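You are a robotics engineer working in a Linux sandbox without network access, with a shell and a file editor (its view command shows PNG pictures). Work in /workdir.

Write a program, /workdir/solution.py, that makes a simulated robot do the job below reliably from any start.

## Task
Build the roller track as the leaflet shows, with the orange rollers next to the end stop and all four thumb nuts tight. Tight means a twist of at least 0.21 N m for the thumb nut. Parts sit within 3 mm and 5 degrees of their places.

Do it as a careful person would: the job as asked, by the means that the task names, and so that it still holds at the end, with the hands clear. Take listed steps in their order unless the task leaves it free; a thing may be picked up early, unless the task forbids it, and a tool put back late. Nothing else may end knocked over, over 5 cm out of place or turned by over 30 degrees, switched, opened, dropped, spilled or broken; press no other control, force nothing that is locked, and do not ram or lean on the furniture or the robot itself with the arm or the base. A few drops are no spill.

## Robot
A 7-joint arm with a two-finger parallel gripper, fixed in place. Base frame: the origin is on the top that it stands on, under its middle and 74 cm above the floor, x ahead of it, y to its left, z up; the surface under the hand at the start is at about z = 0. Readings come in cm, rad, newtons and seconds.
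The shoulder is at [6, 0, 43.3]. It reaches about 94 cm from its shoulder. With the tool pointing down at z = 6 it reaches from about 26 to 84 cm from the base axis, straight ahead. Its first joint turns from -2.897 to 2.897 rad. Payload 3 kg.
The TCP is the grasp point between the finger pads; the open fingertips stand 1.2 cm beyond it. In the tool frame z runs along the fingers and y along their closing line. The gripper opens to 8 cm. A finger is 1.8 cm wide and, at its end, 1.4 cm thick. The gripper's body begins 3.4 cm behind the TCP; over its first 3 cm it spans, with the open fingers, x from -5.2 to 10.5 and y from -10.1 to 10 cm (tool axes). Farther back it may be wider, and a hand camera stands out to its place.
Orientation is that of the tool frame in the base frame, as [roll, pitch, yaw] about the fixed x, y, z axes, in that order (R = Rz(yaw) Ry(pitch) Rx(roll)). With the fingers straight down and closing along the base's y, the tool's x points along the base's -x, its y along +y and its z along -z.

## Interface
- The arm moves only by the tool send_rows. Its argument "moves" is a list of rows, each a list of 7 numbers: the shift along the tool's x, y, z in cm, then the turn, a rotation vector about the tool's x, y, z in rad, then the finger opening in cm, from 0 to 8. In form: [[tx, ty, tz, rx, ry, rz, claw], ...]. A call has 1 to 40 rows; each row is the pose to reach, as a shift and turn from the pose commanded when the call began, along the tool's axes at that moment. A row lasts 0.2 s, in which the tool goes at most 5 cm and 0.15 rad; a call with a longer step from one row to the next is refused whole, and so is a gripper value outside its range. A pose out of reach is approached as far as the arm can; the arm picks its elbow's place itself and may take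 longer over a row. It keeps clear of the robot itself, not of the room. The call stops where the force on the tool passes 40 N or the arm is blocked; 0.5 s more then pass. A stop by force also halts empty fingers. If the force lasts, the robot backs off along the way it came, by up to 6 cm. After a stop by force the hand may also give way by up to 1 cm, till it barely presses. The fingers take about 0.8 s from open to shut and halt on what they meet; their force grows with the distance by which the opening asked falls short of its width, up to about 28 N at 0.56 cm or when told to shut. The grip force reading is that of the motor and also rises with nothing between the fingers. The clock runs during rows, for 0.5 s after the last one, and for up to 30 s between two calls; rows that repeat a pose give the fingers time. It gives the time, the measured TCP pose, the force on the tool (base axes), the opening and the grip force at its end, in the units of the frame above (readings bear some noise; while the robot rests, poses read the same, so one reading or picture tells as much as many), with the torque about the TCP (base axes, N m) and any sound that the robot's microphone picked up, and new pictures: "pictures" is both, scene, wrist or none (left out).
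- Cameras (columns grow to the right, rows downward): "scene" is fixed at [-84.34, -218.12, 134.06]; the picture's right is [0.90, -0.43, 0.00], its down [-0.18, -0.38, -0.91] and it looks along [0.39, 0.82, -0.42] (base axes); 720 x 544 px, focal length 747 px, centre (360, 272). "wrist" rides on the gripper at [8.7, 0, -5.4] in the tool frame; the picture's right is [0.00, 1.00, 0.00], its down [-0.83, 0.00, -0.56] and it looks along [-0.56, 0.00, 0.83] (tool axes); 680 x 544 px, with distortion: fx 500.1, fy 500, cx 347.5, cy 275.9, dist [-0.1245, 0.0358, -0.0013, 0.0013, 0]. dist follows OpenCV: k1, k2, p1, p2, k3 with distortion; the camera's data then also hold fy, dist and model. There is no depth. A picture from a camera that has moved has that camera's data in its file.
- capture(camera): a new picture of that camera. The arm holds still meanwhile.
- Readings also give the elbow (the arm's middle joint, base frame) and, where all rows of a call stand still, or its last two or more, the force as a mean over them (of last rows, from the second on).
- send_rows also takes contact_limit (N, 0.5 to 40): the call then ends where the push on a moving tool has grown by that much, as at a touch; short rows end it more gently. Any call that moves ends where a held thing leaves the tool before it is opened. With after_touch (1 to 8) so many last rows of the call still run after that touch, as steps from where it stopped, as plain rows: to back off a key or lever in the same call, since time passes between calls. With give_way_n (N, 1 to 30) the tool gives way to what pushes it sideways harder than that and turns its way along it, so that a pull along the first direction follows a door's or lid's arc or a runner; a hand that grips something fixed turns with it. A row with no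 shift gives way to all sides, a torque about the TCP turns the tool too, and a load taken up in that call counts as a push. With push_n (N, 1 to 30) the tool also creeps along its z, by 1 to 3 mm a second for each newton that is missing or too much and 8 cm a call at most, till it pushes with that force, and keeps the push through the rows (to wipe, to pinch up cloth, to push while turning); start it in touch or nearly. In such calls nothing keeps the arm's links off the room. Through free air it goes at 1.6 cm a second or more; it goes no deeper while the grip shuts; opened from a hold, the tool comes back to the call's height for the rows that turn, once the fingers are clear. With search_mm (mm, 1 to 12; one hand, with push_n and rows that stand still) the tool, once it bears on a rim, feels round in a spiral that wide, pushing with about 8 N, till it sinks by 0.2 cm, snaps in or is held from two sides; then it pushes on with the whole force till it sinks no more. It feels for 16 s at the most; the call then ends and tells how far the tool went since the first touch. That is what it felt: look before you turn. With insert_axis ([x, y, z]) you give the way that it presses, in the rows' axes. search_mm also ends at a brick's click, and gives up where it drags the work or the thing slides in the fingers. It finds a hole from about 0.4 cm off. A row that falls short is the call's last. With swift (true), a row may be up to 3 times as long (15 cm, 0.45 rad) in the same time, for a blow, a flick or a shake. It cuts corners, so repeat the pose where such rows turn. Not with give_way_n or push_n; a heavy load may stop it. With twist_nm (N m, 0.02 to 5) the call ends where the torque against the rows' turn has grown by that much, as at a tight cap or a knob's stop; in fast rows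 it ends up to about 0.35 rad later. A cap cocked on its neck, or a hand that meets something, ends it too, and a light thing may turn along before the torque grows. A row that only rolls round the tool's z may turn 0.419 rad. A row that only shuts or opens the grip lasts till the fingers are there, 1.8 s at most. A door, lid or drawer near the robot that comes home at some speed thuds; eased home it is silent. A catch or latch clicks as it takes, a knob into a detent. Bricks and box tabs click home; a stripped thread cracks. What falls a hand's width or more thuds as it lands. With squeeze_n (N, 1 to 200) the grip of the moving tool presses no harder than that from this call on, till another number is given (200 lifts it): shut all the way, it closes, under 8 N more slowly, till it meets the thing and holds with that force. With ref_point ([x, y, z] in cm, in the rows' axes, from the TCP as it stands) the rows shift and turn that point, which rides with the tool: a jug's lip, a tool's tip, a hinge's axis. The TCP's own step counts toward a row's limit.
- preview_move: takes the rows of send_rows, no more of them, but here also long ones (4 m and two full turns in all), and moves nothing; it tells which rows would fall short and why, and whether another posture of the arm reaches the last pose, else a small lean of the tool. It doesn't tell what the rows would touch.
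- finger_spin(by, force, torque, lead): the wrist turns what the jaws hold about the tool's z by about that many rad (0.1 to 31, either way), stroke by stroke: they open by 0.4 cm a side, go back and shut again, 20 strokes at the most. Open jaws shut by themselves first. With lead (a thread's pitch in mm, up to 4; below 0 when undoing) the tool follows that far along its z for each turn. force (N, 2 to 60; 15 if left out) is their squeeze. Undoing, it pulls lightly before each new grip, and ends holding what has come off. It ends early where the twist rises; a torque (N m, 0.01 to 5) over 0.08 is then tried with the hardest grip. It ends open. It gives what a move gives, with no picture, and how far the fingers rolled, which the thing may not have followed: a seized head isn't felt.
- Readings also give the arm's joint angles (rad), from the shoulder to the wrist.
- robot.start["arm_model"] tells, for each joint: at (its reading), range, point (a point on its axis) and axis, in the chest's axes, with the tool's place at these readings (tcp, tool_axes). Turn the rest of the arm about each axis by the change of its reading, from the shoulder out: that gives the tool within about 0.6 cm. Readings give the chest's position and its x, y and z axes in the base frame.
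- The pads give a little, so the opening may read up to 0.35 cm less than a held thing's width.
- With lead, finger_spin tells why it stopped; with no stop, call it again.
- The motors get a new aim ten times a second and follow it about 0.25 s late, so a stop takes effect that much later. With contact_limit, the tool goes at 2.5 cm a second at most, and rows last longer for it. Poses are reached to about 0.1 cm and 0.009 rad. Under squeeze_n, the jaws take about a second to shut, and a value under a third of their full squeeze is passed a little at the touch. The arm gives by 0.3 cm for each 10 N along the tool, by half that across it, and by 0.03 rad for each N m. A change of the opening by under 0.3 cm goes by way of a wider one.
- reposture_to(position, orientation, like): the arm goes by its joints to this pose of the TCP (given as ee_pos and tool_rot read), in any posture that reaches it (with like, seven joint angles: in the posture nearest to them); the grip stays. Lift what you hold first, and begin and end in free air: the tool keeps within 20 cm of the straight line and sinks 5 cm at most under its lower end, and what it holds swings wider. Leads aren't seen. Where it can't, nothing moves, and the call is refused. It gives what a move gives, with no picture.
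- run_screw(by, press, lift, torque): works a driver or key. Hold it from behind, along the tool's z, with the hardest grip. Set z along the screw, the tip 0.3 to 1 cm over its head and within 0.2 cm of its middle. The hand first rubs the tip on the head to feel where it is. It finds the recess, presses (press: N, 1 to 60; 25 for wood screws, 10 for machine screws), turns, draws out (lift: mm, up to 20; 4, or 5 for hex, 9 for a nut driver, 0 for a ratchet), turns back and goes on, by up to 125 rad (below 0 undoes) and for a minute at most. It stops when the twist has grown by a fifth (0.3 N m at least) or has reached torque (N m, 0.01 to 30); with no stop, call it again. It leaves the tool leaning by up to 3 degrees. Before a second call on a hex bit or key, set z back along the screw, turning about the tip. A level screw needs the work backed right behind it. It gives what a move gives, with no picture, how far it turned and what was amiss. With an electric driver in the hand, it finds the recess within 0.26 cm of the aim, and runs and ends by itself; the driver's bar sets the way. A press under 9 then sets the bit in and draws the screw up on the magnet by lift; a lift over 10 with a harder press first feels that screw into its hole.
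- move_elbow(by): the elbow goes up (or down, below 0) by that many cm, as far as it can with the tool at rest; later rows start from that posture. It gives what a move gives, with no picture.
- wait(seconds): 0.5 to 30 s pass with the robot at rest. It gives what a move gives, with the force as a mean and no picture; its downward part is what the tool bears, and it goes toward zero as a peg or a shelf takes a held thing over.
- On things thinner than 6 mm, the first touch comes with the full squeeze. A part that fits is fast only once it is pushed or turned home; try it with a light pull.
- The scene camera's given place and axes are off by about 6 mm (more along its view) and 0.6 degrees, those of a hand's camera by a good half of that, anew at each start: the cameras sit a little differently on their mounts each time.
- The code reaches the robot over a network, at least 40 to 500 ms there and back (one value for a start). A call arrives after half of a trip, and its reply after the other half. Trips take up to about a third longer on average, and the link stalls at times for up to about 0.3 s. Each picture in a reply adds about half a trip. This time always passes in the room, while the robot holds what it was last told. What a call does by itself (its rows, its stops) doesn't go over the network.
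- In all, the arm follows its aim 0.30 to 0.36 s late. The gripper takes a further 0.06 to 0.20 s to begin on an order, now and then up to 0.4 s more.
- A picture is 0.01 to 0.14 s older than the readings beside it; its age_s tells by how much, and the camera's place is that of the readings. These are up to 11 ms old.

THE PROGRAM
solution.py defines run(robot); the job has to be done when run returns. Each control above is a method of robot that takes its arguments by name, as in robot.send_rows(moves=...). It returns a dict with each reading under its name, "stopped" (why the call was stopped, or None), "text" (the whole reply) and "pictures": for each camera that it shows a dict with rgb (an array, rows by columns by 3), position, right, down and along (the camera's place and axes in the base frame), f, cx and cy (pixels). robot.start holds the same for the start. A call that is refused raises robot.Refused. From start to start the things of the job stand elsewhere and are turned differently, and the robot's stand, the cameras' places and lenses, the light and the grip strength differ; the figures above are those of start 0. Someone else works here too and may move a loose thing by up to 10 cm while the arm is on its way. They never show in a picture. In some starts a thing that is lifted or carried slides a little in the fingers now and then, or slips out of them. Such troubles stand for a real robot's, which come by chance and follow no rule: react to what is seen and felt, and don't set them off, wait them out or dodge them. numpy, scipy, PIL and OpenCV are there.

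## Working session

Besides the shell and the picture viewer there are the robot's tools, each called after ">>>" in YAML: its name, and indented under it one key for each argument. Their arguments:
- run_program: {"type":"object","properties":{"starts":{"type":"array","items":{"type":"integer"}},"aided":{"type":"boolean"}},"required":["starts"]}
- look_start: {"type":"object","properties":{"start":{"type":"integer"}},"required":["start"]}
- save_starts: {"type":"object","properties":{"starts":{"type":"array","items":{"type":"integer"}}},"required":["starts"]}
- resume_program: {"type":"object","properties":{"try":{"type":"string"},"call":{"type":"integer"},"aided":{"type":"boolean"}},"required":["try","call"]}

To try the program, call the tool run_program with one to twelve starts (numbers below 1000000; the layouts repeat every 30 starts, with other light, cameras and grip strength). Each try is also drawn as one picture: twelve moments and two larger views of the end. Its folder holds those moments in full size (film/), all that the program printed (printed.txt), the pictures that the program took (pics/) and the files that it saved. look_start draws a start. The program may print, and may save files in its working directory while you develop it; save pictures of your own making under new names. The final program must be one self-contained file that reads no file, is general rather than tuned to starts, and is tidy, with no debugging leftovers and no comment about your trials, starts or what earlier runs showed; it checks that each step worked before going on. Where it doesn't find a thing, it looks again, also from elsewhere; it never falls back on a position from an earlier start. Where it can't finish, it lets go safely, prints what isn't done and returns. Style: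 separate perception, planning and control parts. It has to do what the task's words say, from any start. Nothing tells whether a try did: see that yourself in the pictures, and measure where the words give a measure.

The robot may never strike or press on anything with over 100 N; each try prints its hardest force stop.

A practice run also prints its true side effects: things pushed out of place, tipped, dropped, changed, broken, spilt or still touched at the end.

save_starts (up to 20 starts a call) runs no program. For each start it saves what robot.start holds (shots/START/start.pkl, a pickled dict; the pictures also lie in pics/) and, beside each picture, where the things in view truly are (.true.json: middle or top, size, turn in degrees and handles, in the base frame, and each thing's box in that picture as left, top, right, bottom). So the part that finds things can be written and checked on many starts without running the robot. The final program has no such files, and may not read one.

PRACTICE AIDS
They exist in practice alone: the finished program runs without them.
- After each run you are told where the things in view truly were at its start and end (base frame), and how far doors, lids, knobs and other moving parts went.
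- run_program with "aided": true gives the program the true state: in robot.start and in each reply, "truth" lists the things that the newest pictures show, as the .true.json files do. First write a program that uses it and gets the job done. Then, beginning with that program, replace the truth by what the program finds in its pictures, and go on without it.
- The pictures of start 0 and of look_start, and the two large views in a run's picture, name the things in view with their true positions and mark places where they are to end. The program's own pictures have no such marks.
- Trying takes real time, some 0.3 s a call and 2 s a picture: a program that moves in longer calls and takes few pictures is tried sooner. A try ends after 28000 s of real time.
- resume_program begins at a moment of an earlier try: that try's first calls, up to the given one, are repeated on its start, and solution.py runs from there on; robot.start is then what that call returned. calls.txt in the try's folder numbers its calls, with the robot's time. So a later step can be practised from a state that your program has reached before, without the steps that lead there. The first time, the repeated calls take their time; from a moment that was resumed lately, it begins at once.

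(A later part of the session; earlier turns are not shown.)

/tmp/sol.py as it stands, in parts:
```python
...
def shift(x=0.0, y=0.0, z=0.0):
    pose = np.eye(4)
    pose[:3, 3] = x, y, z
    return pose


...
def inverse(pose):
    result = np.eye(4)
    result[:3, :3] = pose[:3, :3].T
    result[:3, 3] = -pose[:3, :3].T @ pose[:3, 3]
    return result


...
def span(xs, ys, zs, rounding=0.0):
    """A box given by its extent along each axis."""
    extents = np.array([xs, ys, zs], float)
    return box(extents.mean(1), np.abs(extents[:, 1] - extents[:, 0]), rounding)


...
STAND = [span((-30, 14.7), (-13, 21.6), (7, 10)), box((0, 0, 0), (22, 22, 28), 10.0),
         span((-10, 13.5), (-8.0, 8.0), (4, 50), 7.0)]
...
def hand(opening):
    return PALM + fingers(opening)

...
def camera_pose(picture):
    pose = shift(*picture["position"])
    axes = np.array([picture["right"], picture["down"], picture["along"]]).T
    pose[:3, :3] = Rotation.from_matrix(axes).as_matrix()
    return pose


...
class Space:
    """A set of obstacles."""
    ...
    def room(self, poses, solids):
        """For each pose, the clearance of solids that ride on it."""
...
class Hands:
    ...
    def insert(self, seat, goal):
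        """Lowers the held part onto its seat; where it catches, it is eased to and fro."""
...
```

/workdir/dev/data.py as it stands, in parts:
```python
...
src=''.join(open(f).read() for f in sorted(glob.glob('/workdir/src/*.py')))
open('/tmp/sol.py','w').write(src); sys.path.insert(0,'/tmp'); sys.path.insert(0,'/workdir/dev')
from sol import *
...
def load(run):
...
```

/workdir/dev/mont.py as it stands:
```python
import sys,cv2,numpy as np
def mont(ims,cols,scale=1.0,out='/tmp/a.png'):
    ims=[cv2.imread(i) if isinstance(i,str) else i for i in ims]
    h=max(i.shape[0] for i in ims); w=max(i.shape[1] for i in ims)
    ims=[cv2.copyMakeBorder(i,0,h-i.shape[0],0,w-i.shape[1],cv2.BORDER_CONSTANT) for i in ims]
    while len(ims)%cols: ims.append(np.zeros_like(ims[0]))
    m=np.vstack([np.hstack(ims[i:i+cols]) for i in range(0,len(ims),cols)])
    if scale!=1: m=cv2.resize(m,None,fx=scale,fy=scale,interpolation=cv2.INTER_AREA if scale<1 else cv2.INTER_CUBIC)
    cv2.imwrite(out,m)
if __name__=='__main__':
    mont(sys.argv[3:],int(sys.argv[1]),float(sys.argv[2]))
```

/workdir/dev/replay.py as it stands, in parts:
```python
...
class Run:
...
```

```bash
cd /workdir; cat > /tmp/t4.py <<'EOF'
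import sys; sys.path.insert(0,'/workdir/dev')
from data import *
rows=[r for r in pickle.load(open('/tmp/rows.pkl','rb')) if not(r[5]>=25 and min(r[6:9])==3.0)]
P=np.array([r[9] for r in rows]); low=np.array([r[2]==2 for r in rows])
def ev(S):
    a=Space(S).room(P,hand(0)); b=Space(S).room(shift(x=1)@P,hand(0)); c=Space(S).room(shift(x=2)@P,hand(0))
    return 'missed low %d high %d (worst %.1f) | feasible blocked low %d high %d | by 2: %d %d'%(((a>.08)&low).sum(),((a>.08)&~low).sum(),a.max(),((b<.08)&low).sum(),((b<.08)&~low).sum(),((c<.08)&low).sum(),((c<.08)&~low).sum())
print(ev(STAND))
for x1,y1,z0,r in ((15,10,8,7),(15.5,10,10,7),(15.8,11,10,8),(15.8,12,10,8),(16,13,10,10),(16,14,8,12),(15.7,15,6,14)):
    print(x1,y1,z0,r,ev([STAND[0],STAND[1],span((-15,x1),(-y1,y1),(z0,60),r)]))
EOF
python /tmp/t4.py
```

```text
missed low 8 high 106 (worst 3.0) | feasible blocked low 90 high 8 | by 2: 27 8
15 10 8 7 missed low 1 high 41 (worst 3.0) | feasible blocked low 112 high 81 | by 2: 27 41
15.5 10 10 7 missed low 1 high 30 (worst 3.0) | feasible blocked low 113 high 87 | by 2: 32 48
15.8 11 10 8 missed low 1 high 22 (worst 3.0) | feasible blocked low 113 high 100 | by 2: 32 81
15.8 12 10 8 missed low 1 high 17 (worst 3.0) | feasible blocked low 113 high 107 | by 2: 32 90
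16 13 10 10 missed low 4 high 19 (worst 3.0) | feasible blocked low 99 high 107 | by 2: 35 76
16 14 8 12 missed low 4 high 19 (worst 3.0) | feasible blocked low 99 high 107 | by 2: 35 76
15.7 15 6 14 missed low 4 high 28 (worst 3.0) | feasible blocked low 99 high 96 | by 2: 32 61
```

```bash
cd /workdir; cat > /tmp/t5.py <<'EOF'
import sys; sys.path.insert(0,'/workdir/dev')
from replay import *
np.set_printoptions(precision=3)
for k in (4,13,12,20):
    r=Run('018_start%d'%k); T=np.array([camera_pose(l['meta']) for l in r.pics.values()]); R=np.array([l['reading'] for l in r.pics.values()])
    M=np.array([inverse(shift(*r.cal.tool_offset)@a)@b for a,b in zip(R,T)]); m=M[0].copy(); m[:3,3]=np.median(M[:,:3,3],0); m[:3,:3]=Rotation.from_matrix(M[:,:3,:3]).mean().as_matrix()
    D=np.array([np.r_[(b@inverse(m))[:3,3]-a[:3,3],Rotation.from_matrix((b@inverse(m))[:3,:3]@a[:3,:3].T).as_rotvec()] for a,b in zip(R,T)])
    print(k,'offset',r.cal.tool_offset,'median',np.median(D,0),'sd',D.std(0),'mad',np.median(np.abs(D-np.median(D,0)),0),'max',np.abs(D-np.median(D,0)).max(0))
    print('  mount',m[:3,3], [round(l['meta'].get('age_s',0),2) for l in list(r.pics.values())[:6]])
    if k==4: print(np.c_[R[17:40,:3,3],D[17:40]])
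EOF
python /tmp/t5.py
```

```text
4 offset [ 0.063  0.005 -0.084] median [ 0.064 -0.    -0.086 -0.     0.    -0.   ] sd [0.017 0.016 0.019 0.001 0.001 0.001] mad [0.012 0.013 0.011 0.001 0.001 0.   ] max [0.048 0.034 0.044 0.003 0.002 0.002]
  mount [ 8.661  0.011 -5.374] [0.04, 0.05, 0.04, 0.02, 0.03, 0.05]
[[ 37.53   20.75   10.08    0.063   0.027  -0.114  -0.001  -0.      0.   ]
 [ 37.48   20.77    5.25    0.057   0.009  -0.085  -0.001   0.001  -0.001]
 [ 26.     31.31    3.12    0.087   0.012  -0.098  -0.      0.001  -0.001]
 [ 25.98   31.55    7.96    0.062  -0.027  -0.075  -0.      0.001  -0.   ]
 [ 40.62   44.62   10.6     0.093   0.034  -0.119   0.001  -0.     -0.   ]
 [ 40.54   44.82    9.77    0.091   0.021  -0.086  -0.     -0.     -0.   ]
 [ 39.99   17.73    7.47    0.053   0.022  -0.08   -0.     -0.      0.   ]
 [ 39.95   17.71   10.1     0.064   0.025  -0.061   0.     -0.      0.   ]
 [ 40.49  -29.27   10.73    0.038  -0.001  -0.104   0.      0.     -0.001]
 [ 40.45  -29.24    9.83    0.07    0.017  -0.08   -0.     -0.      0.001]
 [ 39.97   13.19    7.48    0.08   -0.01   -0.076   0.     -0.     -0.   ]
 [ 40.03   13.15   10.48    0.038   0.013  -0.072  -0.      0.     -0.001]
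 [ 40.48  -42.61   10.48    0.066  -0.     -0.069  -0.001  -0.001  -0.   ]
 [ 40.59  -42.68    9.8     0.087   0.008  -0.082  -0.     -0.001   0.001]
 [ 39.82    8.67    7.78    0.047  -0.026  -0.098  -0.001   0.001  -0.001]
 [ 39.91    8.53   10.35    0.08    0.006  -0.057  -0.001  -0.001  -0.001]
 [ 40.32   35.69   10.85    0.057  -0.009  -0.088  -0.      0.001  -0.   ]
 [ 40.52   35.76   10.04    0.057   0.013  -0.092   0.     -0.002   0.001]
 [ 39.93    4.02    7.89    0.085  -0.001  -0.075  -0.001  -0.      0.001]
 [ 39.82    4.13   11.14    0.05   -0.006  -0.105   0.      0.      0.001]
 [ 40.34   31.51   10.79    0.067  -0.015  -0.079   0.001   0.001   0.   ]
 [ 40.47   31.43   10.15    0.073   0.015  -0.078   0.      0.     -0.   ]
 [ 39.72   -0.56    8.04    0.076  -0.012  -0.09    0.     -0.001   0.   ]]
13 offset [ 0.019 -0.069 -0.089] median [ 0.016 -0.067 -0.092  0.     0.     0.   ] sd [0.015 0.015 0.018 0.001 0.001 0.001] mad [0.011 0.01  0.012 0.    0.    0.   ] max [0.044 0.038 0.055 0.003 0.002 0.001]
  mount [ 8.659 -0.005 -5.366] [0.07, 0.09, 0.1, 0.09, 0.08, 0.1]
12 offset [ 0.056 -0.013 -0.033] median [ 0.058 -0.008 -0.034  0.    -0.     0.   ] sd [0.012 0.016 0.016 0.001 0.001 0.001] mad [0.01  0.012 0.012 0.    0.    0.   ] max [0.033 0.039 0.05  0.002 0.002 0.002]
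  mount [ 8.661 -0.    -5.331] [0.03, 0.02, 0.03, 0.04, 0.03, 0.02]
20 offset [ 0.038 -0.037 -0.066] median [ 0.042 -0.035 -0.063 -0.    -0.     0.   ] sd [0.02  0.019 0.02  0.001 0.001 0.001] mad [0.013 0.01  0.011 0.001 0.001 0.001] max [0.053 0.06  0.069 0.002 0.004 0.003]
  mount [ 8.646  0.009 -5.361] [0.05, 0.05, 0.02, 0.04, 0.05, 0.03]
```

```bash
cd /workdir; ls; wc -l src/*.py dev/*; cat dev/mk.sh; cat src/00_head.py src/10_parts.py
```

```text
dev
pics
runs
shots
solution.py
src
start0
trace.txt
   111 src/00_head.py
   204 src/10_parts.py
   256 src/20_view.py
   188 src/25_find.py
    81 src/28_bench.py
    92 src/30_kin.py
   153 src/35_route.py
   268 src/40_plan.py
   157 src/50_arm.py
   109 src/55_scout.py
   244 src/60_job.py
    25 dev/cam.py
    56 dev/data.py
     4 dev/ed.py
    40 dev/exp_kin.py
    23 dev/heldset.py
    34 dev/kin.py
   143 dev/layouts.pkl
    27 dev/layouts.py
    28 dev/lib0.py
    21 dev/lib1.py
    16 dev/lib2.py
    25 dev/meas.py
     5 dev/mk.sh
    11 dev/mont.py
    58 dev/plantest.py
    32 dev/replay.py
    63 dev/survey_run.py
     4 dev/tr.sh
    90 dev/wrap.py
  2568 total
#!/bin/sh
cd /workdir
cat src/*.py > solution.py
[ "$1" = final ] || cat dev/wrap.py $1 >> solution.py
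python -c "import ast;ast.parse(open('solution.py').read())" && python -m pyflakes solution.py 2>/dev/null | head
"""Builds the roller track shown on the leaflet.

Order of work: seven steel rollers, two orange rollers, the end stop, the two
guide bars, the four thumb nuts.

Lengths are in cm, angles in rad, poses are 4 x 4 matrices. Once the blue frame
is found, all poses are given in track coordinates: the origin is on the table
under the frame's middle, x runs across the track away from the robot, y along
the track and z up.
"""
import copy
import itertools
from dataclasses import dataclass, field

import cv2
import numpy as np
from scipy import ndimage
from scipy.spatial.transform import Rotation


class Trouble(Exception):
    """A step did not work out."""


# =============================================================================
# Geometry
# =============================================================================

def turn(x=0.0, y=0.0, z=0.0):
    """The pose that turns by this rotation vector."""
    pose = np.eye(4)
    pose[:3, :3] = cv2.Rodrigues(np.array([x, y, z], float))[0]
    return pose


def shift(x=0.0, y=0.0, z=0.0):
    pose = np.eye(4)
    pose[:3, 3] = x, y, z
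    return pose


def nudge(step):
    """The pose of six numbers: a shift, then a rotation vector."""
    return shift(*step[:3]) @ turn(*step[3:])


def inverse(pose):
    result = np.eye(4)
    result[:3, :3] = pose[:3, :3].T
    result[:3, 3] = -pose[:3, :3].T @ pose[:3, 3]
    return result


def apply(pose, points):
    return np.asarray(points, float) @ pose[:3, :3].T + pose[:3, 3]


def step_between(first, second):
    """Shift and rotation vector from one pose to another, in the first one's axes."""
    relative = inverse(first) @ second
    return np.r_[relative[:3, 3], Rotation.from_matrix(relative[:3, :3]).as_rotvec()]


def distance(first, second):
    return float(np.linalg.norm(first[:3, 3] - second[:3, 3]))


def heading(pose):
    """Direction of a pose's x axis, seen from above."""
    return float(np.arctan2(pose[1, 0], pose[0, 0]))


def level(x, y, z, yaw=0.0):
    return shift(x, y, z) @ turn(z=yaw)


def pointing_down(x, y, z, yaw):
    """Tool pose with the fingers down and the camera on the side given by yaw."""
    return level(x, y, z, yaw) @ turn(x=np.pi)


def raised(pose, height):
    return shift(z=height) @ pose


def straight_path(first, second, stride=1.5, swing=0.08):
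    """Poses along the straight way between two poses, the last one included."""
    step = step_between(first, second)
    count = int(np.ceil(max(np.linalg.norm(step[:3]) / stride, np.linalg.norm(step[3:]) / swing, 1)))
    return [first @ nudge(step * k / count) for k in range(1, count + 1)]


def box(centre, size, rounding=0.0):
    """A box as (pose, half sizes of its core, radius of its rounding)."""
    return shift(*centre), np.array(size, float) / 2 - rounding, rounding


def span(xs, ys, zs, rounding=0.0):
    """A box given by its extent along each axis."""
    extents = np.array([xs, ys, zs], float)
    return box(extents.mean(1), np.abs(extents[:, 1] - extents[:, 0]), rounding)


def placed(pose, boxes):
    return [(pose @ own, half, rounding) for own, half, rounding in boxes]


def corners(solid):
    pose, half, rounding = solid
    return apply(pose, np.array(list(itertools.product((-1, 1), repeat=3))) * (half + rounding))


# =============================================================================
# The parts: their sizes, their outlines and the room they take
# =============================================================================

CUES = ("blue", "yellow", "red", "orange", "seam", "steel", "black", "light", "any")

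RAIL_LENGTH, RAIL_INNER, RAIL_OUTER, RAIL_TOP = 47.0, 7.2, 9.8, 5.0
NOTCHES = 4.6 * np.arange(-4, 5)
ROLLER_SEAT = 4.25
SLOT, SLOT_FLOOR = 21.7, 2.0
STUD_ACROSS, STUD_ALONG, STUD_TOP = 8.7, 16.1, 7.8
ROLLER_RADIUS, ROLLER_BODY, ROLLER_CAPS, ROLLER_LENGTH = 1.4, 13.2, 13.96, 16.6
CAP_RADIUS = 1.35
STOP_SIZE = (16.6, 0.6, 7.5)
BAR_SIZE = (40.0, 2.2, 1.8)
NUT_RADIUS, NUT_HEIGHT, NUT_HEAD, THREAD_PITCH = 1.4, 1.6, 1.1, 0.1
LEAFLET_WIDTH, LEAFLET_HEIGHT, LEAFLET_RUN, LEAFLET_DEPTH = 42.0, 26.5, 15.3, 19.6

UP = np.array([0.0, 0.0, 1.0])
NOTHING = np.zeros(3)


def edge(start, end, outward, faces, cue, spacing):
    """Samples along an edge; they show where just one of the two faces is in sight.

    Each sample is a row: point, tangent, outward direction, the faces' normals, cue, rounding.
    """
    length = np.linalg.norm(end - start)
    count = max(1, round(length / spacing))
    return [[*(start + (end - start) * (k + 0.5) / count), *((end - start) / length),
             *outward, *faces[0], *faces[1], CUES.index(cue), 0.0] for k in range(count)]


def polygon_sides(points, height):
    """Start, end and outward normal of each side of a counter-clockwise polygon."""
    points = np.c_[points, np.full(len(points), height)]
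    for start, end in zip(points, np.roll(points, -1, 0)):
        normal = np.cross(end - start, UP)
        yield start, end, normal / np.linalg.norm(normal)


def prism_outline(points, low, high, cue, spacing, bottom=True):
    sides = list(polygon_sides(points, low))
    rise, rows = UP * (high - low), []
    for (start, end, normal), (_, _, before) in zip(sides, sides[-1:] + sides):
        rows += edge(start + rise, end + rise, normal + UP, (normal, UP), cue, spacing)
        rows += edge(start, start + rise, normal + before, (normal, before), cue, spacing / 2)
        if bottom:
            rows += edge(start, end, normal - UP, (normal, -UP), cue, spacing)
    return np.array(rows)


def rim_outline(points, height, cue, spacing, hole=False):
    """The border of an upward face, or of a hole in it."""
    return np.array([row for start, end, normal in polygon_sides(points, height)
                     for row in edge(start, end, -normal if hole else normal, (UP, NOTHING), cue, spacing)])


def moved_outline(pose, outline):
    result = outline.copy()
    result[:, :15] = (outline[:, :15].reshape(-1, 3) @ pose[:3, :3].T).reshape(-1, 15)
    result[:, :3] += pose[:3, 3]
    return result


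def circle(radius, count=24, x=0.0):
    angles = 2 * np.pi * np.arange(count) / count
    return np.c_[x + radius * np.cos(angles), radius * np.sin(angles)]


def rectangle(length, width):
    return np.array([[1, -1], [1, 1], [-1, 1], [-1, -1]]) * [length / 2, width / 2]


def box_outline(solid, cue, spacing):
    pose, half, rounding = solid
    outline = prism_outline(rectangle(*(2 * half[:2])), -half[2], half[2], cue, spacing)
    outline[:, 16] = rounding
    return moved_outline(pose, outline)


@dataclass(frozen=True, eq=False)
class Kind:
    """A kind of part. Its own x axis is its long one, its origin its middle."""
    name: str
    outline: np.ndarray
    solids: list
    width: float = 0.0
    height: float = 0.0
    symmetry: int = 2

    def from_close_by(self, origin=np.eye(4)):
        """This kind with its own axes at the given pose, and with any contrast taken for a grey edge."""
        outline = moved_outline(origin, self.outline)
        outline[outline[:, 15] >= CUES.index("steel"), 15] = CUES.index("any")
        return Kind(self.name, outline, placed(origin, self.solids))


@dataclass(eq=False)
class Thing:
    kind: Kind
    pose: np.ndarray
    support: float = 1.0

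    @property
    def solids(self):
        return placed(self.pose, self.kind.solids)

    @property
    def place(self):
        return self.pose[:3, 3]

    def meets(self, other):
        """Whether the middle of this thing lies in the other one, so that both cannot be real."""
        local = apply(inverse(other.pose), self.place)
        return bool((np.abs(local) < np.abs(other.kind.outline[:, :3]).max(0) + 0.4 * min(self.kind.width, self.kind.height)).all())


def frame_kind():
    def rails(top):
        return [span((side * RAIL_INNER, side * RAIL_OUTER), (-RAIL_LENGTH / 2, RAIL_LENGTH / 2), (0, top))
                for side in (-1, 1)]

    bevel = 0.08
    ties = [span((-RAIL_INNER, RAIL_INNER), (side * 16, side * 19), (0, 0.55)) for side in (-1, 1)]
    outline = np.vstack([box_outline(solid, "blue", 0.7) for solid in rails(RAIL_TOP - bevel) + ties])
    return Kind("frame", outline, rails(RAIL_TOP) + ties)


def roller_kind(name, cue):
    """Each half of a roller shows the flanks of its body, a black cap, and the seam between them."""
    sides = list(polygon_sides(circle(ROLLER_RADIUS, 36), 0.0))
    body = UP * ROLLER_BODY / 2
    rows = list(prism_outline(circle(CAP_RADIUS, 36), ROLLER_BODY / 2, ROLLER_CAPS / 2, "black", 0.2, bottom=False))
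    for (start, end, normal), (_, _, before) in zip(sides, sides[-1:] + sides):
        rows += edge(start, start + 0.95 * body, normal + before, (normal, before), cue, 0.5)
        rows += edge(start + body, end + body, -UP, (normal, NOTHING), "seam", 0.25)
    outline = [moved_outline(turn(y=side * np.pi / 2), np.array(rows)) for side in (-1, 1)]
    # The solid is a little slim, as a finger may brush a roller in its cradle.
    solids = [box(NOTHING, (ROLLER_CAPS + 1.2, 2.4, 2 * ROLLER_RADIUS), 1.15), box(NOTHING, (ROLLER_LENGTH, 0.8, 0.8), 0.3)]
    return Kind(name, np.vstack(outline), solids, 2 * ROLLER_RADIUS, 2 * ROLLER_RADIUS)


def bar_kind():
    solid = box(NOTHING, BAR_SIZE, 0.07)
    holes = [rim_outline(circle(0.42, 20, side * STUD_ALONG), BAR_SIZE[2] / 2, "light", 1.0, hole=True)
             for side in (-1, 1)]
    return Kind("guide bar", np.vstack([box_outline(solid, "yellow", 0.4), *holes]), [solid], *BAR_SIZE[1:])


def nut_kind():
    """Only the head makes the outline; it hides the narrow collar under it."""
    outline = [prism_outline(circle(NUT_RADIUS - 0.03), NUT_HEIGHT / 2 - NUT_HEAD, NUT_HEIGHT / 2, "black", 0.4),
               rim_outline(circle(0.35, 16), NUT_HEIGHT / 2, "light", 1.0, hole=True)]
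    solid = box(NOTHING, (2 * NUT_RADIUS, 2 * NUT_RADIUS, NUT_HEIGHT), 0.7)
    return Kind("thumb nut", np.vstack(outline), [solid], 2 * NUT_RADIUS - 0.1, NUT_HEIGHT, 12)


def leaflet_kind():
    """The leaflet's origin is the middle of its front foot; its face leans back along x.

    Its two sides make the outline, as the foot lies in the frame's shadow.
    """
    slant = np.hypot(LEAFLET_HEIGHT, LEAFLET_RUN)
    face = shift(LEAFLET_RUN / 2, 0, LEAFLET_HEIGHT / 2) @ turn(y=-np.arctan2(LEAFLET_HEIGHT, LEAFLET_RUN))
    border = rim_outline(rectangle(0.9 * slant, LEAFLET_WIDTH), 0.0, "steel", 0.5)
    outline = moved_outline(face, border[np.abs(border[:, 7]) > 0.5])
    solids = [*placed(face, [span((-slant / 2, slant / 2), (-LEAFLET_WIDTH / 2, LEAFLET_WIDTH / 2), (-4, 0))]),
              span((LEAFLET_RUN, LEAFLET_DEPTH), (-LEAFLET_WIDTH / 2, LEAFLET_WIDTH / 2), (0, LEAFLET_HEIGHT - 2))]
    return Kind("leaflet", outline, solids)


FRAME, BAR, NUT, LEAFLET = frame_kind(), bar_kind(), nut_kind(), leaflet_kind()
STEEL_ROLLER, ORANGE_ROLLER = roller_kind("steel roller", "steel"), roller_kind("orange roller", "orange")
STOP = Kind("end stop", box_outline(box(NOTHING, STOP_SIZE, 0.14), "red", 0.25), [box(NOTHING, STOP_SIZE)], *STOP_SIZE[1:])
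ROLLERS = (STEEL_ROLLER, ORANGE_ROLLER)

STUDS = [box((x, y, (RAIL_TOP + STUD_TOP) / 2), (0.6, 0.6, STUD_TOP - RAIL_TOP), 0.25)
         for x in (-STUD_ACROSS, STUD_ACROSS) for y in (-STUD_ALONG, STUD_ALONG)]

# What a roller and the stop are delivered in, relative to the table under their middle.
CRADLE = [span((-8.6, 8.6), (-2.2, 2.2), (0, 0.5)), *[span((side * 7.2, side * 8.6), (-2.2, 2.2), (0, 2.9)) for side in (-1, 1)]]
HOLDER = [span((-5.7, 5.7), (-1.8, 1.8), (0, 3.0))]

# The robot's own shape: the stand in base axes, the hand in tool axes.
STAND = [span((-30, 14.7), (-13, 21.6), (7, 10)), box((0, 0, 0), (22, 22, 28), 10.0),
         span((-10, 13.5), (-8.0, 8.0), (4, 50), 7.0)]
PALM = [span((-2.0, 2.0), (-10.15, 10.15), (-3.4, -12.6)), span((-2.5, 2.5), (-10.15, 10.15), (-4.2, -12.6)),
        span((-3.2, 3.2), (-10.15, 10.15), (-6.0, -12.6)), span((-5.2, 0), (-2.6, 2.6), (-4.4, -9.0)),
        span((3, 10.6), (-2.0, 2.0), (-5.0, -10.5)), span((-6.0, 6.0), (-6.0, 6.0), (-9, -29), 4.0)]
FINGERTIP = 1.2


def fingers(opening):
    return [solid for side in (-1, 1) for solid in (
        span((-0.9, 0.9), (side * opening / 2, side * (opening / 2 + 1.4)), (-0.7, FINGERTIP), 0.1),
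        span((-1.0, 1.0), (side * (opening / 2 + 0.3), side * (opening / 2 + 1.9)), (-1.6, -0.7), 0.4),
        span((-1.05, 1.05), (side * opening / 2, side * (opening / 2 + 2.7)), (-3.4, -1.5), 0.4))]



def hand(opening):
    return PALM + fingers(opening)
```

```bash
cd /workdir; cat src/20_view.py src/25_find.py
```

```text
# =============================================================================
# Perception: pictures and the fitting of outlines to them
# =============================================================================

FINEST_GRAIN = 26  # pixels to the cm


def camera_pose(picture):
    pose = shift(*picture["position"])
    axes = np.array([picture["right"], picture["down"], picture["along"]]).T
    pose[:3, :3] = Rotation.from_matrix(axes).as_matrix()
    return pose


def sample(image, pixels):
    pixels = np.clip(pixels, -1e4, 1e4).astype(np.float32)
    return cv2.remap(image, pixels[..., 0], pixels[..., 1], cv2.INTER_LINEAR, borderMode=cv2.BORDER_REPLICATE)


def hidden(eye, points, solids, margin=0.0):
    """Which points lie behind one of the boxes, as seen from the eye."""
    result = np.zeros(points.shape[:-1], bool)
    for pose, half, rounding in solids:
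        size = half + 0.7 * rounding + margin
        start = (eye - pose[:3, 3]) @ pose[:3, :3]
        rays = (points - eye) @ pose[:3, :3] + 1e-9
        first, second = (-size - start) / rays, (size - start) / rays
        enter, leave = np.minimum(first, second).max(-1), np.maximum(first, second).min(-1)
        result |= (enter < leave) & (enter < 1) & (leave > 0)
    return result


@dataclass
class Calibration:
    """Where the robot stands, and how its hand camera is off in place and colour."""
    base: np.ndarray = field(default_factory=lambda: np.eye(4))
    camera: np.ndarray = field(default_factory=lambda: np.eye(4))
    tool_offset: np.ndarray = field(default_factory=lambda: np.zeros(3))
    cast: np.ndarray = field(default_factory=lambda: np.zeros(2))


class View:
    """A picture of the hand camera, with the reading of the tool that goes with it."""

    def __init__(self, picture, reading, opening, calibration):
        self.rgb = cv2.GaussianBlur(picture["rgb"].astype(np.float32), (0, 0), 0.7)
        self.told, self.reading, self.opening = camera_pose(picture), reading, opening
        self.calibration = calibration
        self.focal = np.array([picture["f"], picture.get("fy", picture["f"])])
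        self.centre = np.array([picture["cx"], picture["cy"]])
        self.distortion = np.array(picture.get("dist", np.zeros(5)))
        self._cues = {}

    @property
    def pose(self):
        return self.calibration.base @ self.told @ self.calibration.camera

    @property
    def tool(self):
        return self.calibration.base @ shift(*self.calibration.tool_offset) @ self.reading

    @property
    def eye(self):
        return self.pose[:3, 3]

    def suited_to(self, place, grain=FINEST_GRAIN):
        """This view, made coarser if the place is so near that edges would look blunt."""
        factor = np.linalg.norm(place - self.eye) * grain / self.focal[0]
        if factor > 0.8:
            return self
        view = copy.copy(self)
        view.rgb = cv2.resize(self.rgb, None, fx=factor, fy=factor, interpolation=cv2.INTER_AREA)
        view.focal, view.centre, view._cues = self.focal * factor, (self.centre + 0.5) * factor - 0.5, {}
        return view

    def project(self, points, pose=None):
        """Pixels of points; those far out of sight land far outside the picture."""
        local = apply(inverse(self.pose if pose is None else pose), points)
        x, y = np.moveaxis(local[..., :2] / np.maximum(local[..., 2:], 1e-3), -1, 0)
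        k1, k2, p1, p2, k3 = self.distortion
        square = np.minimum(x * x + y * y, 1.5)
        gain = 1 + square * (k1 + square * (k2 + square * k3))
        x, y = (x * gain + 2 * p1 * x * y + p2 * (square + 2 * x * x),
                y * gain + 2 * p2 * x * y + p1 * (square + 2 * y * y))
        return np.stack([x, y], -1) * self.focal + self.centre

    def shows(self, points, blockers=(), border=4):
        pixels = self.project(points)
        inside = ((pixels > border) & (pixels < np.array(self.rgb.shape[1::-1]) - 1 - border)).all(-1)
        inside[inside] = ~hidden(self.eye, points[inside], [*placed(self.tool, fingers(self.opening)), *blockers], 0.12)
        return inside

    def chroma(self):
        """The logarithms of red over green and of green over blue."""
        logs = np.log(cv2.GaussianBlur(self.rgb, (0, 0), 0.8) + 2)
        return logs[..., :2] - logs[..., 1:]

    def cue(self, name):
        """A picture that is high where things have this colour; 0.3 is a clear contrast."""
        key = (name, *self.calibration.cast)
        if key not in self._cues:
            rg, gb = np.moveaxis(self.chroma() - self.calibration.cast.astype(np.float32), -1, 0)
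            light = np.log(self.rgb.max(-1) + 2)
            tint = np.minimum(np.abs(rg + gb + 0.2), 0.8)
            self._cues[key] = {
                "blue": lambda: np.clip(-rg - gb, 0.0, 0.7),
                "yellow": lambda: np.clip(gb - np.abs(rg), 0.0, 0.9),
                "red": lambda: np.clip(rg - np.abs(gb), 0.1, 1.0),
                "orange": lambda: np.clip(np.minimum(rg, gb), 0.2, 0.7) * 2,
                "steel": lambda: light - 0.6 * tint,
                "black": lambda: -light - 0.8 * tint,
                "seam": lambda: -light,
                "light": lambda: light,
                "grey": lambda: -tint,
                "warm": lambda: rg + gb,
                "any": lambda: 0.7 * np.log(self.rgb + 6),
            }[name]()
        return self._cues[key]

    def edges(self, outline, pose, reach, blockers):
        """Looks across a part's outline for the edges that belong to it.

        Returns the samples that are in sight, their normals in the picture,
        the pixels found, and whether there was an edge.
        """
        rows = moved_outline(pose, outline)
        sight = self.eye - rows[:, :3]
        sight /= np.linalg.norm(sight, axis=1, keepdims=True)
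        facing = [np.sum(rows[:, k:k + 3] * sight, 1) for k in (9, 12)]
        keep = np.where(rows[:, 12:15].any(1), (facing[0] > 0) != (facing[1] > 0), facing[0] > 0.2)
        bulges = np.cross(rows[:, 3:6], sight)
        bulges *= np.sign(np.sum(bulges * rows[:, 6:9], 1, keepdims=True)) / (np.linalg.norm(bulges, axis=1, keepdims=True) + 1e-9)
        rows[:, :3] += rows[:, 16:] * bulges
        keep[keep] = self.shows(rows[keep, :3] + 0.4 * sight[keep], blockers)
        rows = rows[keep]
        if not len(rows):
            return rows, np.zeros((0, 2)), np.zeros((0, 2)), np.zeros(0, bool)
        pixels = self.project(rows[:, :3])
        normals = (self.project(rows[:, :3] + 0.01 * rows[:, 3:6]) - pixels)[:, ::-1] * [1, -1]
        normals *= np.sign(np.sum(normals * (self.project(rows[:, :3] + 0.01 * rows[:, 6:9]) - pixels), 1))[:, None]
        normals /= np.linalg.norm(normals, axis=1, keepdims=True) + 1e-12
        lines = pixels[:, None] + np.arange(-reach - 3, reach + 4)[:, None] * normals[:, None]
        offsets = np.arange(-reach, reach + 1)
        drops = np.zeros((len(rows), len(offsets)))
        for index in np.unique(rows[:, 15]):
            chosen = rows[:, 15] == index
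            profiles = sample(self.cue(CUES[int(index)]), lines[chosen])
            drop = ndimage.correlate1d(profiles, np.array([1, 1, 1, 0, -1, -1, -1]) / 3, axis=1)[:, 3:-3]
            drops[chosen] = drop if drop.ndim == 2 else np.linalg.norm(drop, axis=2)
        best = np.argmax(drops * (1 - 0.4 * np.abs(offsets) / reach), 1)
        found = drops[np.arange(len(best)), best] > 0.13
        pixels = pixels + offsets[best, None] * normals
        return moved_outline(inverse(pose), rows), normals, pixels + self._half_way(pixels, normals)[:, None] * normals, found

    def _half_way(self, pixels, normals):
        """How far along the normals the colour is half way between inside and outside."""
        colours = sample(self.rgb, pixels[:, None] + np.arange(-3, 4)[:, None] * normals[:, None])
        contrast = colours[:, :1] - colours[:, -1:]
        shares = np.sum((colours - colours[:, -1:]) * contrast, 2) / (np.sum(contrast ** 2, 2) + 1e-6)
        return np.clip(shares, 0, 1).sum(1) - 3.5


def fit(kind, pose, views, leeway, reach=12, blockers=(), camera_leeway=None):
    """Fits a part's outline to the views, starting from a rough pose.

    leeway tells how far the pose may be off along and about the part's own axes;
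    with camera_leeway the camera's place on its mount is corrected as well.
    The result's support is the share of the outline that lies on an edge; holes count half.
    """
    scales = np.r_[leeway, np.zeros(6) if camera_leeway is None else camera_leeway]
    free = np.flatnonzero(scales)
    calibration, values = views[0].calibration, np.zeros(12)
    mount = calibration.camera

    def misses(trial):
        part, camera = pose @ nudge(trial[:6]), mount @ nudge(trial[6:])
        return np.concatenate([
            np.sum((view.project(apply(part, rows[:, :3]), calibration.base @ view.told @ camera) - pixels) * normals, 1)
            for view, (rows, normals, pixels, _) in zip(views, matches)])

    for window in (reach, reach, (reach + 3) // 2, (reach + 8) // 4, 3, 3):
        matches = [view.edges(kind.outline, pose @ nudge(values[:6]), window, blockers) for view in views]
        found = np.concatenate([match[3] for match in matches])
        if found.sum() < 8:
            return Thing(kind, pose, 0.0)
        errors = misses(values)
        slopes = np.array([(misses(values + 1e-4 * np.eye(12)[k]) - errors) / 1e-4 for k in free]).T * scales[free]
        step = np.zeros(len(free))
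        for tolerance in np.geomspace(window, max(0.6, window / 6), 5):
            weights = found / (1 + ((errors + slopes @ step) / tolerance) ** 2) ** 2 / 2
            step = -np.linalg.solve(slopes.T @ (slopes * weights[:, None]) + np.eye(len(free)),
                                    slopes.T @ (weights * errors) + values[free] / scales[free])
        values[free] += step * scales[free]
        calibration.camera = mount @ nudge(values[6:])
    hits = found & (np.abs(misses(values)) < 1.8)
    cues = np.concatenate([match[0][:, 15] for match in matches])
    return Thing(kind, pose @ nudge(values[:6]), float(np.mean([hits[cues == cue].mean() for cue in np.unique(cues)])))


def best_fit(kind, pose, steps, views, leeway, reach, blockers):
    """The best of the fits that start from a rough pose, and from a few steps away from it."""
    probes = apply(pose, kind.outline[::7, :3])
    views = [view for view in views if view.shows(probes, blockers).mean() > 0.08]
    best = Thing(kind, pose, 0.0)
    for step in [np.zeros(6), *steps] if views else []:
        best = max(best, fit(kind, pose @ nudge(step), views, leeway, reach, blockers), key=lambda thing: thing.support)
        if best.support > 0.83:
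            break
    return best


def either_way(axis, amount):
    return [side * amount * np.eye(6)[axis] for side in (-1, 1)]


class Plan:
    """The views of a level surface, merged into a map."""

    def __init__(self, views, xs, ys, height, cell=0.3, blockers=()):
        self.origin, self.cell, self.height = np.array([xs[0], ys[0]]), cell, height
        x, y = np.meshgrid(np.arange(*xs, cell), np.arange(*ys, cell))
        points = np.dstack([x, y, np.full_like(x, height)])
        self.layers = []
        for view in views:
            steepness = (view.eye[2] - height) / np.linalg.norm(view.eye - points, axis=2)
            self.layers.append((view, view.project(points), view.shows(points, blockers) * steepness ** 10))
        self.seen = sum(weight for _, _, weight in self.layers) > 0

    def image(self, cue):
        total = sum(sample(view.cue(cue), pixels) * weight for view, pixels, weight in self.layers)
        return (total / (sum(weight for _, _, weight in self.layers) + 1e-12)).astype(np.float32)

    def search(self, cue, shape, radius, yaws, contrast, count):
        """Level poses where a shape stands out from what lies round it, the clearest first.

        shape(x, y) gives a mask of the part and masks of its surroundings.
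        """
        image, seen = self.image(cue), self.seen.astype(np.float32)
        steps = np.arange(-int(radius / self.cell), int(radius / self.cell) + 1) * self.cell
        x, y = np.meshgrid(steps, steps)
        best, best_yaw = np.full(image.shape, -1.0), np.zeros(image.shape)
        for yaw in yaws:
            means, shares = [], []
            for mask in shape(x * np.cos(yaw) + y * np.sin(yaw), y * np.cos(yaw) - x * np.sin(yaw)):
                kernel = (mask / mask.sum()).astype(np.float32)
                shares.append(cv2.filter2D(seen, -1, kernel, borderType=cv2.BORDER_CONSTANT))
                means.append(cv2.filter2D(image, -1, kernel, borderType=cv2.BORDER_CONSTANT) / (shares[-1] + 1e-4))
            around = np.where(np.array(shares[1:]) > 0.2, means[1:], means[0])
            score = (means[0] - (around.max(0) + around.mean(0)) / 2) * np.clip(shares[0] * 2 - 0.6, 0, 1)
            best_yaw[score > best] = yaw
            best = np.maximum(best, score)
        peaks = np.argwhere((best == ndimage.maximum_filter(best, int(2.0 / self.cell) | 1)) & (best > contrast))
        peaks = sorted(peaks, key=lambda peak: -best[tuple(peak)])[:count]
        return [level(*(self.origin + peak[::-1] * self.cell), self.height, best_yaw[tuple(peak)]) for peak in peaks]


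# =============================================================================
# Perception: finding the frame and the parts
# =============================================================================

FRAME_CHROMA = np.array([-0.36, -0.34])
CAMERA_LEEWAY = (0.4, 0.4, 0.4, 0.008, 0.008, 0.008)
TABLE_X, TABLE_Y = (-46.0, 22.0), (-58.0, 64.0)


def frame_shape(x, y):
    x, y = np.abs(x), np.abs(y)
    rails = (x > RAIL_INNER) & (x < RAIL_OUTER) & (y < RAIL_LENGTH / 2)
    return [rails | ((x < 7) & (y > 16) & (y < 19)), ((x < 5.5) & (y < 14)) | ((x > 11.5) & (x < 13) & (y < 24)),
            (x > 6) & (x < 11) & (y > 24.5) & (y < 27)]


def strip_shape(length, width, flanks, ends):
    """A strip, the two bands beside it and the two patches past its ends."""
    def shape(x, y):
        beside = [(np.abs(x) < length / 2) & (side * y > flanks[0]) & (side * y < flanks[1]) for side in (-1, 1)]
        beyond = [(np.abs(y) < width / 2) & (side * x > ends[0]) & (side * x < ends[1]) for side in (-1, 1)]
        return [(np.abs(x) < length / 2) & (np.abs(y) < width / 2), *beside, *beyond]
    return shape


def nut_shape(x, y):
    radius = np.hypot(x, y)
    ring = (radius > 1.9) & (radius < 2.5)
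    return [radius < 1.1, *[ring & (way > 1.3) for way in (x, -x, y, -y)]]


def half_turn(step):
    return np.radians(np.arange(-90, 90, step))


def spot_frame(views):
    """The rough pose of the frame in the views' coordinates, or None."""
    plan = Plan(views, (-10, 85), (-75, 75), 3.0, cell=0.5)
    for pose in plan.search("blue", frame_shape, 29, half_turn(3), 0.15, 3):
        yaw = heading(pose) + (np.pi if pose[:2, 0] @ pose[:2, 3] < 0 else 0.0)
        frame = fit(FRAME, level(*pose[:2, 3], 0.0, yaw), views, (1, 1, 0, 0, 0, 0.05), 16)
        if frame.support > 0.25:
            return frame.pose
    return None


def calibrate(views):
    """Moves the origin onto the frame, and corrects the camera's mount and colours by it."""
    calibration = views[0].calibration
    tops = np.array([[side * 9.2, y, RAIL_TOP] for side in (-1, 1) for y in np.linspace(-14, 14, 15)])
    chromas = [sample(view.chroma(), view.project(tops)[None])[0, view.shows(tops)] for view in views]
    calibration.cast = np.median(np.vstack(chromas), 0) - FRAME_CHROMA
    frame = Thing(FRAME, np.eye(4))
    for reach in (24, 5):
        frame = fit(FRAME, frame.pose, views, (1, 1, 0.1, 0, 0, 0.02), reach, camera_leeway=CAMERA_LEEWAY)
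    calibration.base = inverse(frame.pose) @ calibration.base

    # The camera's reported place is the tool's reading plus the mount plus a small fixed offset.
    slopes = np.vstack([np.hstack([view.reading[:3, :3], np.eye(3)]) for view in views] + [0.3 * np.eye(6)[3:]])
    gaps = np.concatenate([view.told[:3, 3] - view.reading[:3, 3] for view in views] + [NOTHING])
    calibration.tool_offset = np.linalg.lstsq(slopes, gaps, rcond=None)[0][3:]
    return frame.support


def slot_end(views):
    """The end of the frame (-1 or 1 along y) that has the deep slot for the stop."""
    def darkness(end):
        across = [[side * 7.8, end * (SLOT + step), RAIL_TOP] for side in (-1, 1) for step in (-1.0, 0.0, 1.0)]
        points = np.array(across).reshape(2, 3, 3)
        lights = np.vstack([sample(view.cue("light"), view.project(points))[view.shows(points).all(1)] for view in views])
        return np.mean(lights @ [0.5, -1.0, 0.5]) if len(lights) else 0.0
    return max((-1, 1), key=darkness)


def distinct(things, apart):
    """The best supported things, without those found twice."""
    result = []
    for thing in sorted(things, key=lambda thing: -thing.support):
        if all(np.linalg.norm(thing.place - other.place) > apart for other in result):
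            result.append(thing)
    return result


@dataclass(frozen=True)
class Looks:
    """How a kind of part is searched for, and what support a fit needs: of a new part, and of a known one."""
    cues: tuple
    shape: callable
    radius: float
    yaws: np.ndarray
    usual_height: float
    leeway: tuple
    steps: list
    reach: int
    support: tuple


def roller_looks(cue):
    return Looks((cue,), strip_shape(12, 1.4, (1.7, 2.4), (7.3, 8)), 8.2, half_turn(3), 2.35,
                 (0.5, 0.5, 0.08, 0, 0, 0.05), either_way(0, 0.4) + either_way(5, 0.06), 8, (0.6, 0.35))


LOOKS = {
    STEEL_ROLLER: roller_looks("steel"),
    ORANGE_ROLLER: roller_looks("orange"),
    STOP: Looks(("red",), strip_shape(15, 1.0, (4.5, 5.5), (10, 12)), 13, half_turn(4), 4.33,
                (1, 1, 0.04, 0.03, 0.004, 0.1), either_way(1, 1.0), 20, (0.65, 0.55)),
    BAR: Looks(("yellow",), strip_shape(39, 1.6, (1.9, 2.8), (20.7, 22.5)), 23, half_turn(2), 0.85,
               (1, 1, 0.05, 0, 0, 0.1), either_way(0, 1.2), 14, (0.68, 0.6)),
    # A nut is darker than the table or, where it lies in deep shadow, at least greyer.
    NUT: Looks(("black", "grey"), nut_shape, 2.6, np.zeros(1), 0.75, (0.5, 0.5, 0.05, 0, 0, 0), [], 8, (0.7, 0.55)),
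}
ASKEW = np.array([0, 0, 1.0, 0, 0.1, 0])


def is_orange(thing, views):
    points = apply(thing.pose, [[x, 0, 0] for x in np.linspace(-5, 5, 11)])
    shades = np.concatenate([sample(view.cue("orange"), view.project(points)[None])[0, view.shows(points)]
                             for view in views])
    return len(shades) > 0 and np.median(shades) > 0.9


def refit(thing, views, blockers, known=True, extra_leeway=0.0):
    """The thing as the views show it near its known pose, or None if it is not there."""
    kind, looks = thing.kind, LOOKS[thing.kind]
    views = [view.suited_to(thing.place) for view in views]
    found = best_fit(kind.from_close_by() if known else kind, thing.pose, looks.steps, views,
                     np.add(looks.leeway, extra_leeway), looks.reach, blockers)
    found.kind = kind
    if found.support < looks.support[known] or (kind in ROLLERS and is_orange(found, views) != (kind is ORANGE_ROLLER)):
        return None
    return found


def find(kind, views, blockers, askew=False):
    """The parts of a kind that lie as they usually do or, if askew, at any height."""
    looks, found = LOOKS[kind], []
    for height in np.arange(kind.height / 2, 8.0, 1.6) if askew else [looks.usual_height]:
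        plan = Plan(views, TABLE_X, TABLE_Y, height + 0.3 * kind.height / 2, 0.4 if looks.radius > 10 else 0.25, blockers)
        for cue in looks.cues:
            for spot in plan.search(cue, looks.shape, looks.radius, looks.yaws, 0.15, int(6 + 50 / looks.radius)):
                rough = Thing(kind, level(*spot[:2, 3], height, heading(spot)))
                found.append(refit(rough, views, blockers, False, ASKEW * askew))
    return distinct([thing for thing in found if thing], 0.8 * max(kind.width, 2.2))


def find_held(kind, held, view):
    """A part's pose in the tool's axes, where it may have slid or tipped between the pads; or None."""
    shape, focus = kind.from_close_by(held), apply(view.tool, [4, 0, 0])
    coarse, fine = view.suited_to(focus), view.suited_to(focus, 55)
    leeway = (0.08, 0.05, 0.3, 0, 0, 0) if kind is NUT else (0.3, 0.03, 0.3, 0, 0.05, 0.003)
    slides = itertools.product((0, -0.6, 0.6), np.arange(-0.5, kind.height / 2 + 0.6, 0.5), (0, -0.08, 0.08, -0.18, 0.18))
    best = Thing(shape, view.tool, 0.0)
    for x, z, pitch in sorted(slides, key=lambda slide: np.abs(slide) @ (2, 1, 8)):
        if kind is NUT and (x or pitch):
            continue
        rough = fit(shape, view.tool @ shift(x, 0, z) @ turn(y=pitch), [coarse], leeway, 10)
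        if rough.support > 0.6:
            best = max(best, fit(shape, rough.pose, [fine], leeway, 5), key=lambda thing: thing.support)
        if best.support > 0.8:
            break
    return inverse(view.tool) @ best.pose @ held if best.support > 0.68 else None


def find_leaflet(views, blockers):
    """Tries places behind the frame for one where the white sheet ends at both of its sides."""
    probes = np.array([[share * LEAFLET_RUN, side * (LEAFLET_WIDTH / 2 + step), share * LEAFLET_HEIGHT]
                       for step in (-1.0, 1.0) for side in (-1, 1) for share in np.linspace(0.1, 0.9, 7)])
    poses = np.array([level(x, y, 0.0, yaw) for x in np.arange(RAIL_OUTER - 0.5, 26, 1.2)
                      for y in np.arange(-25, 25, 0.7) for yaw in np.radians(np.arange(-12, 13, 4))])
    points = np.einsum("nab,kb->nka", poses[:, :3, :3], probes) + poses[:, None, :3, 3]
    scores = np.zeros(len(poses))
    for view in views:
        inner, outer = np.split(sample(view.cue("steel"), view.project(points)), 2, axis=1)
        scores += np.sum(np.clip(inner - outer, -0.3, 0.4) * np.logical_and(*np.split(view.shows(points), 2, axis=1)), 1)
    leaflet = best_fit(LEAFLET, poses[scores.argmax()], either_way(5, 0.05), views, (1.5, 1.0, 0.0, 0.0, 0.0, 0.08), 16, blockers)
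    return leaflet if leaflet.support > 0.6 else None


def table_ends(views):
    """How far the table's colour is seen to go on at both ends of the track."""
    plan = Plan(views, (-22, 6), (-80, 80), 0.0, cell=0.5)
    warmth = plan.image("warm")
    along = plan.origin[1] + plan.cell * np.arange(len(warmth))
    usual = np.median(warmth[plan.seen & (np.abs(along) < 45)[:, None]])
    table = np.mean(plan.seen & (np.abs(warmth - usual) < 0.35), 1) > 0.2
    return [side * np.min(side * along[~table & (side * along > 48)], initial=80) for side in (-1, 1)]
```

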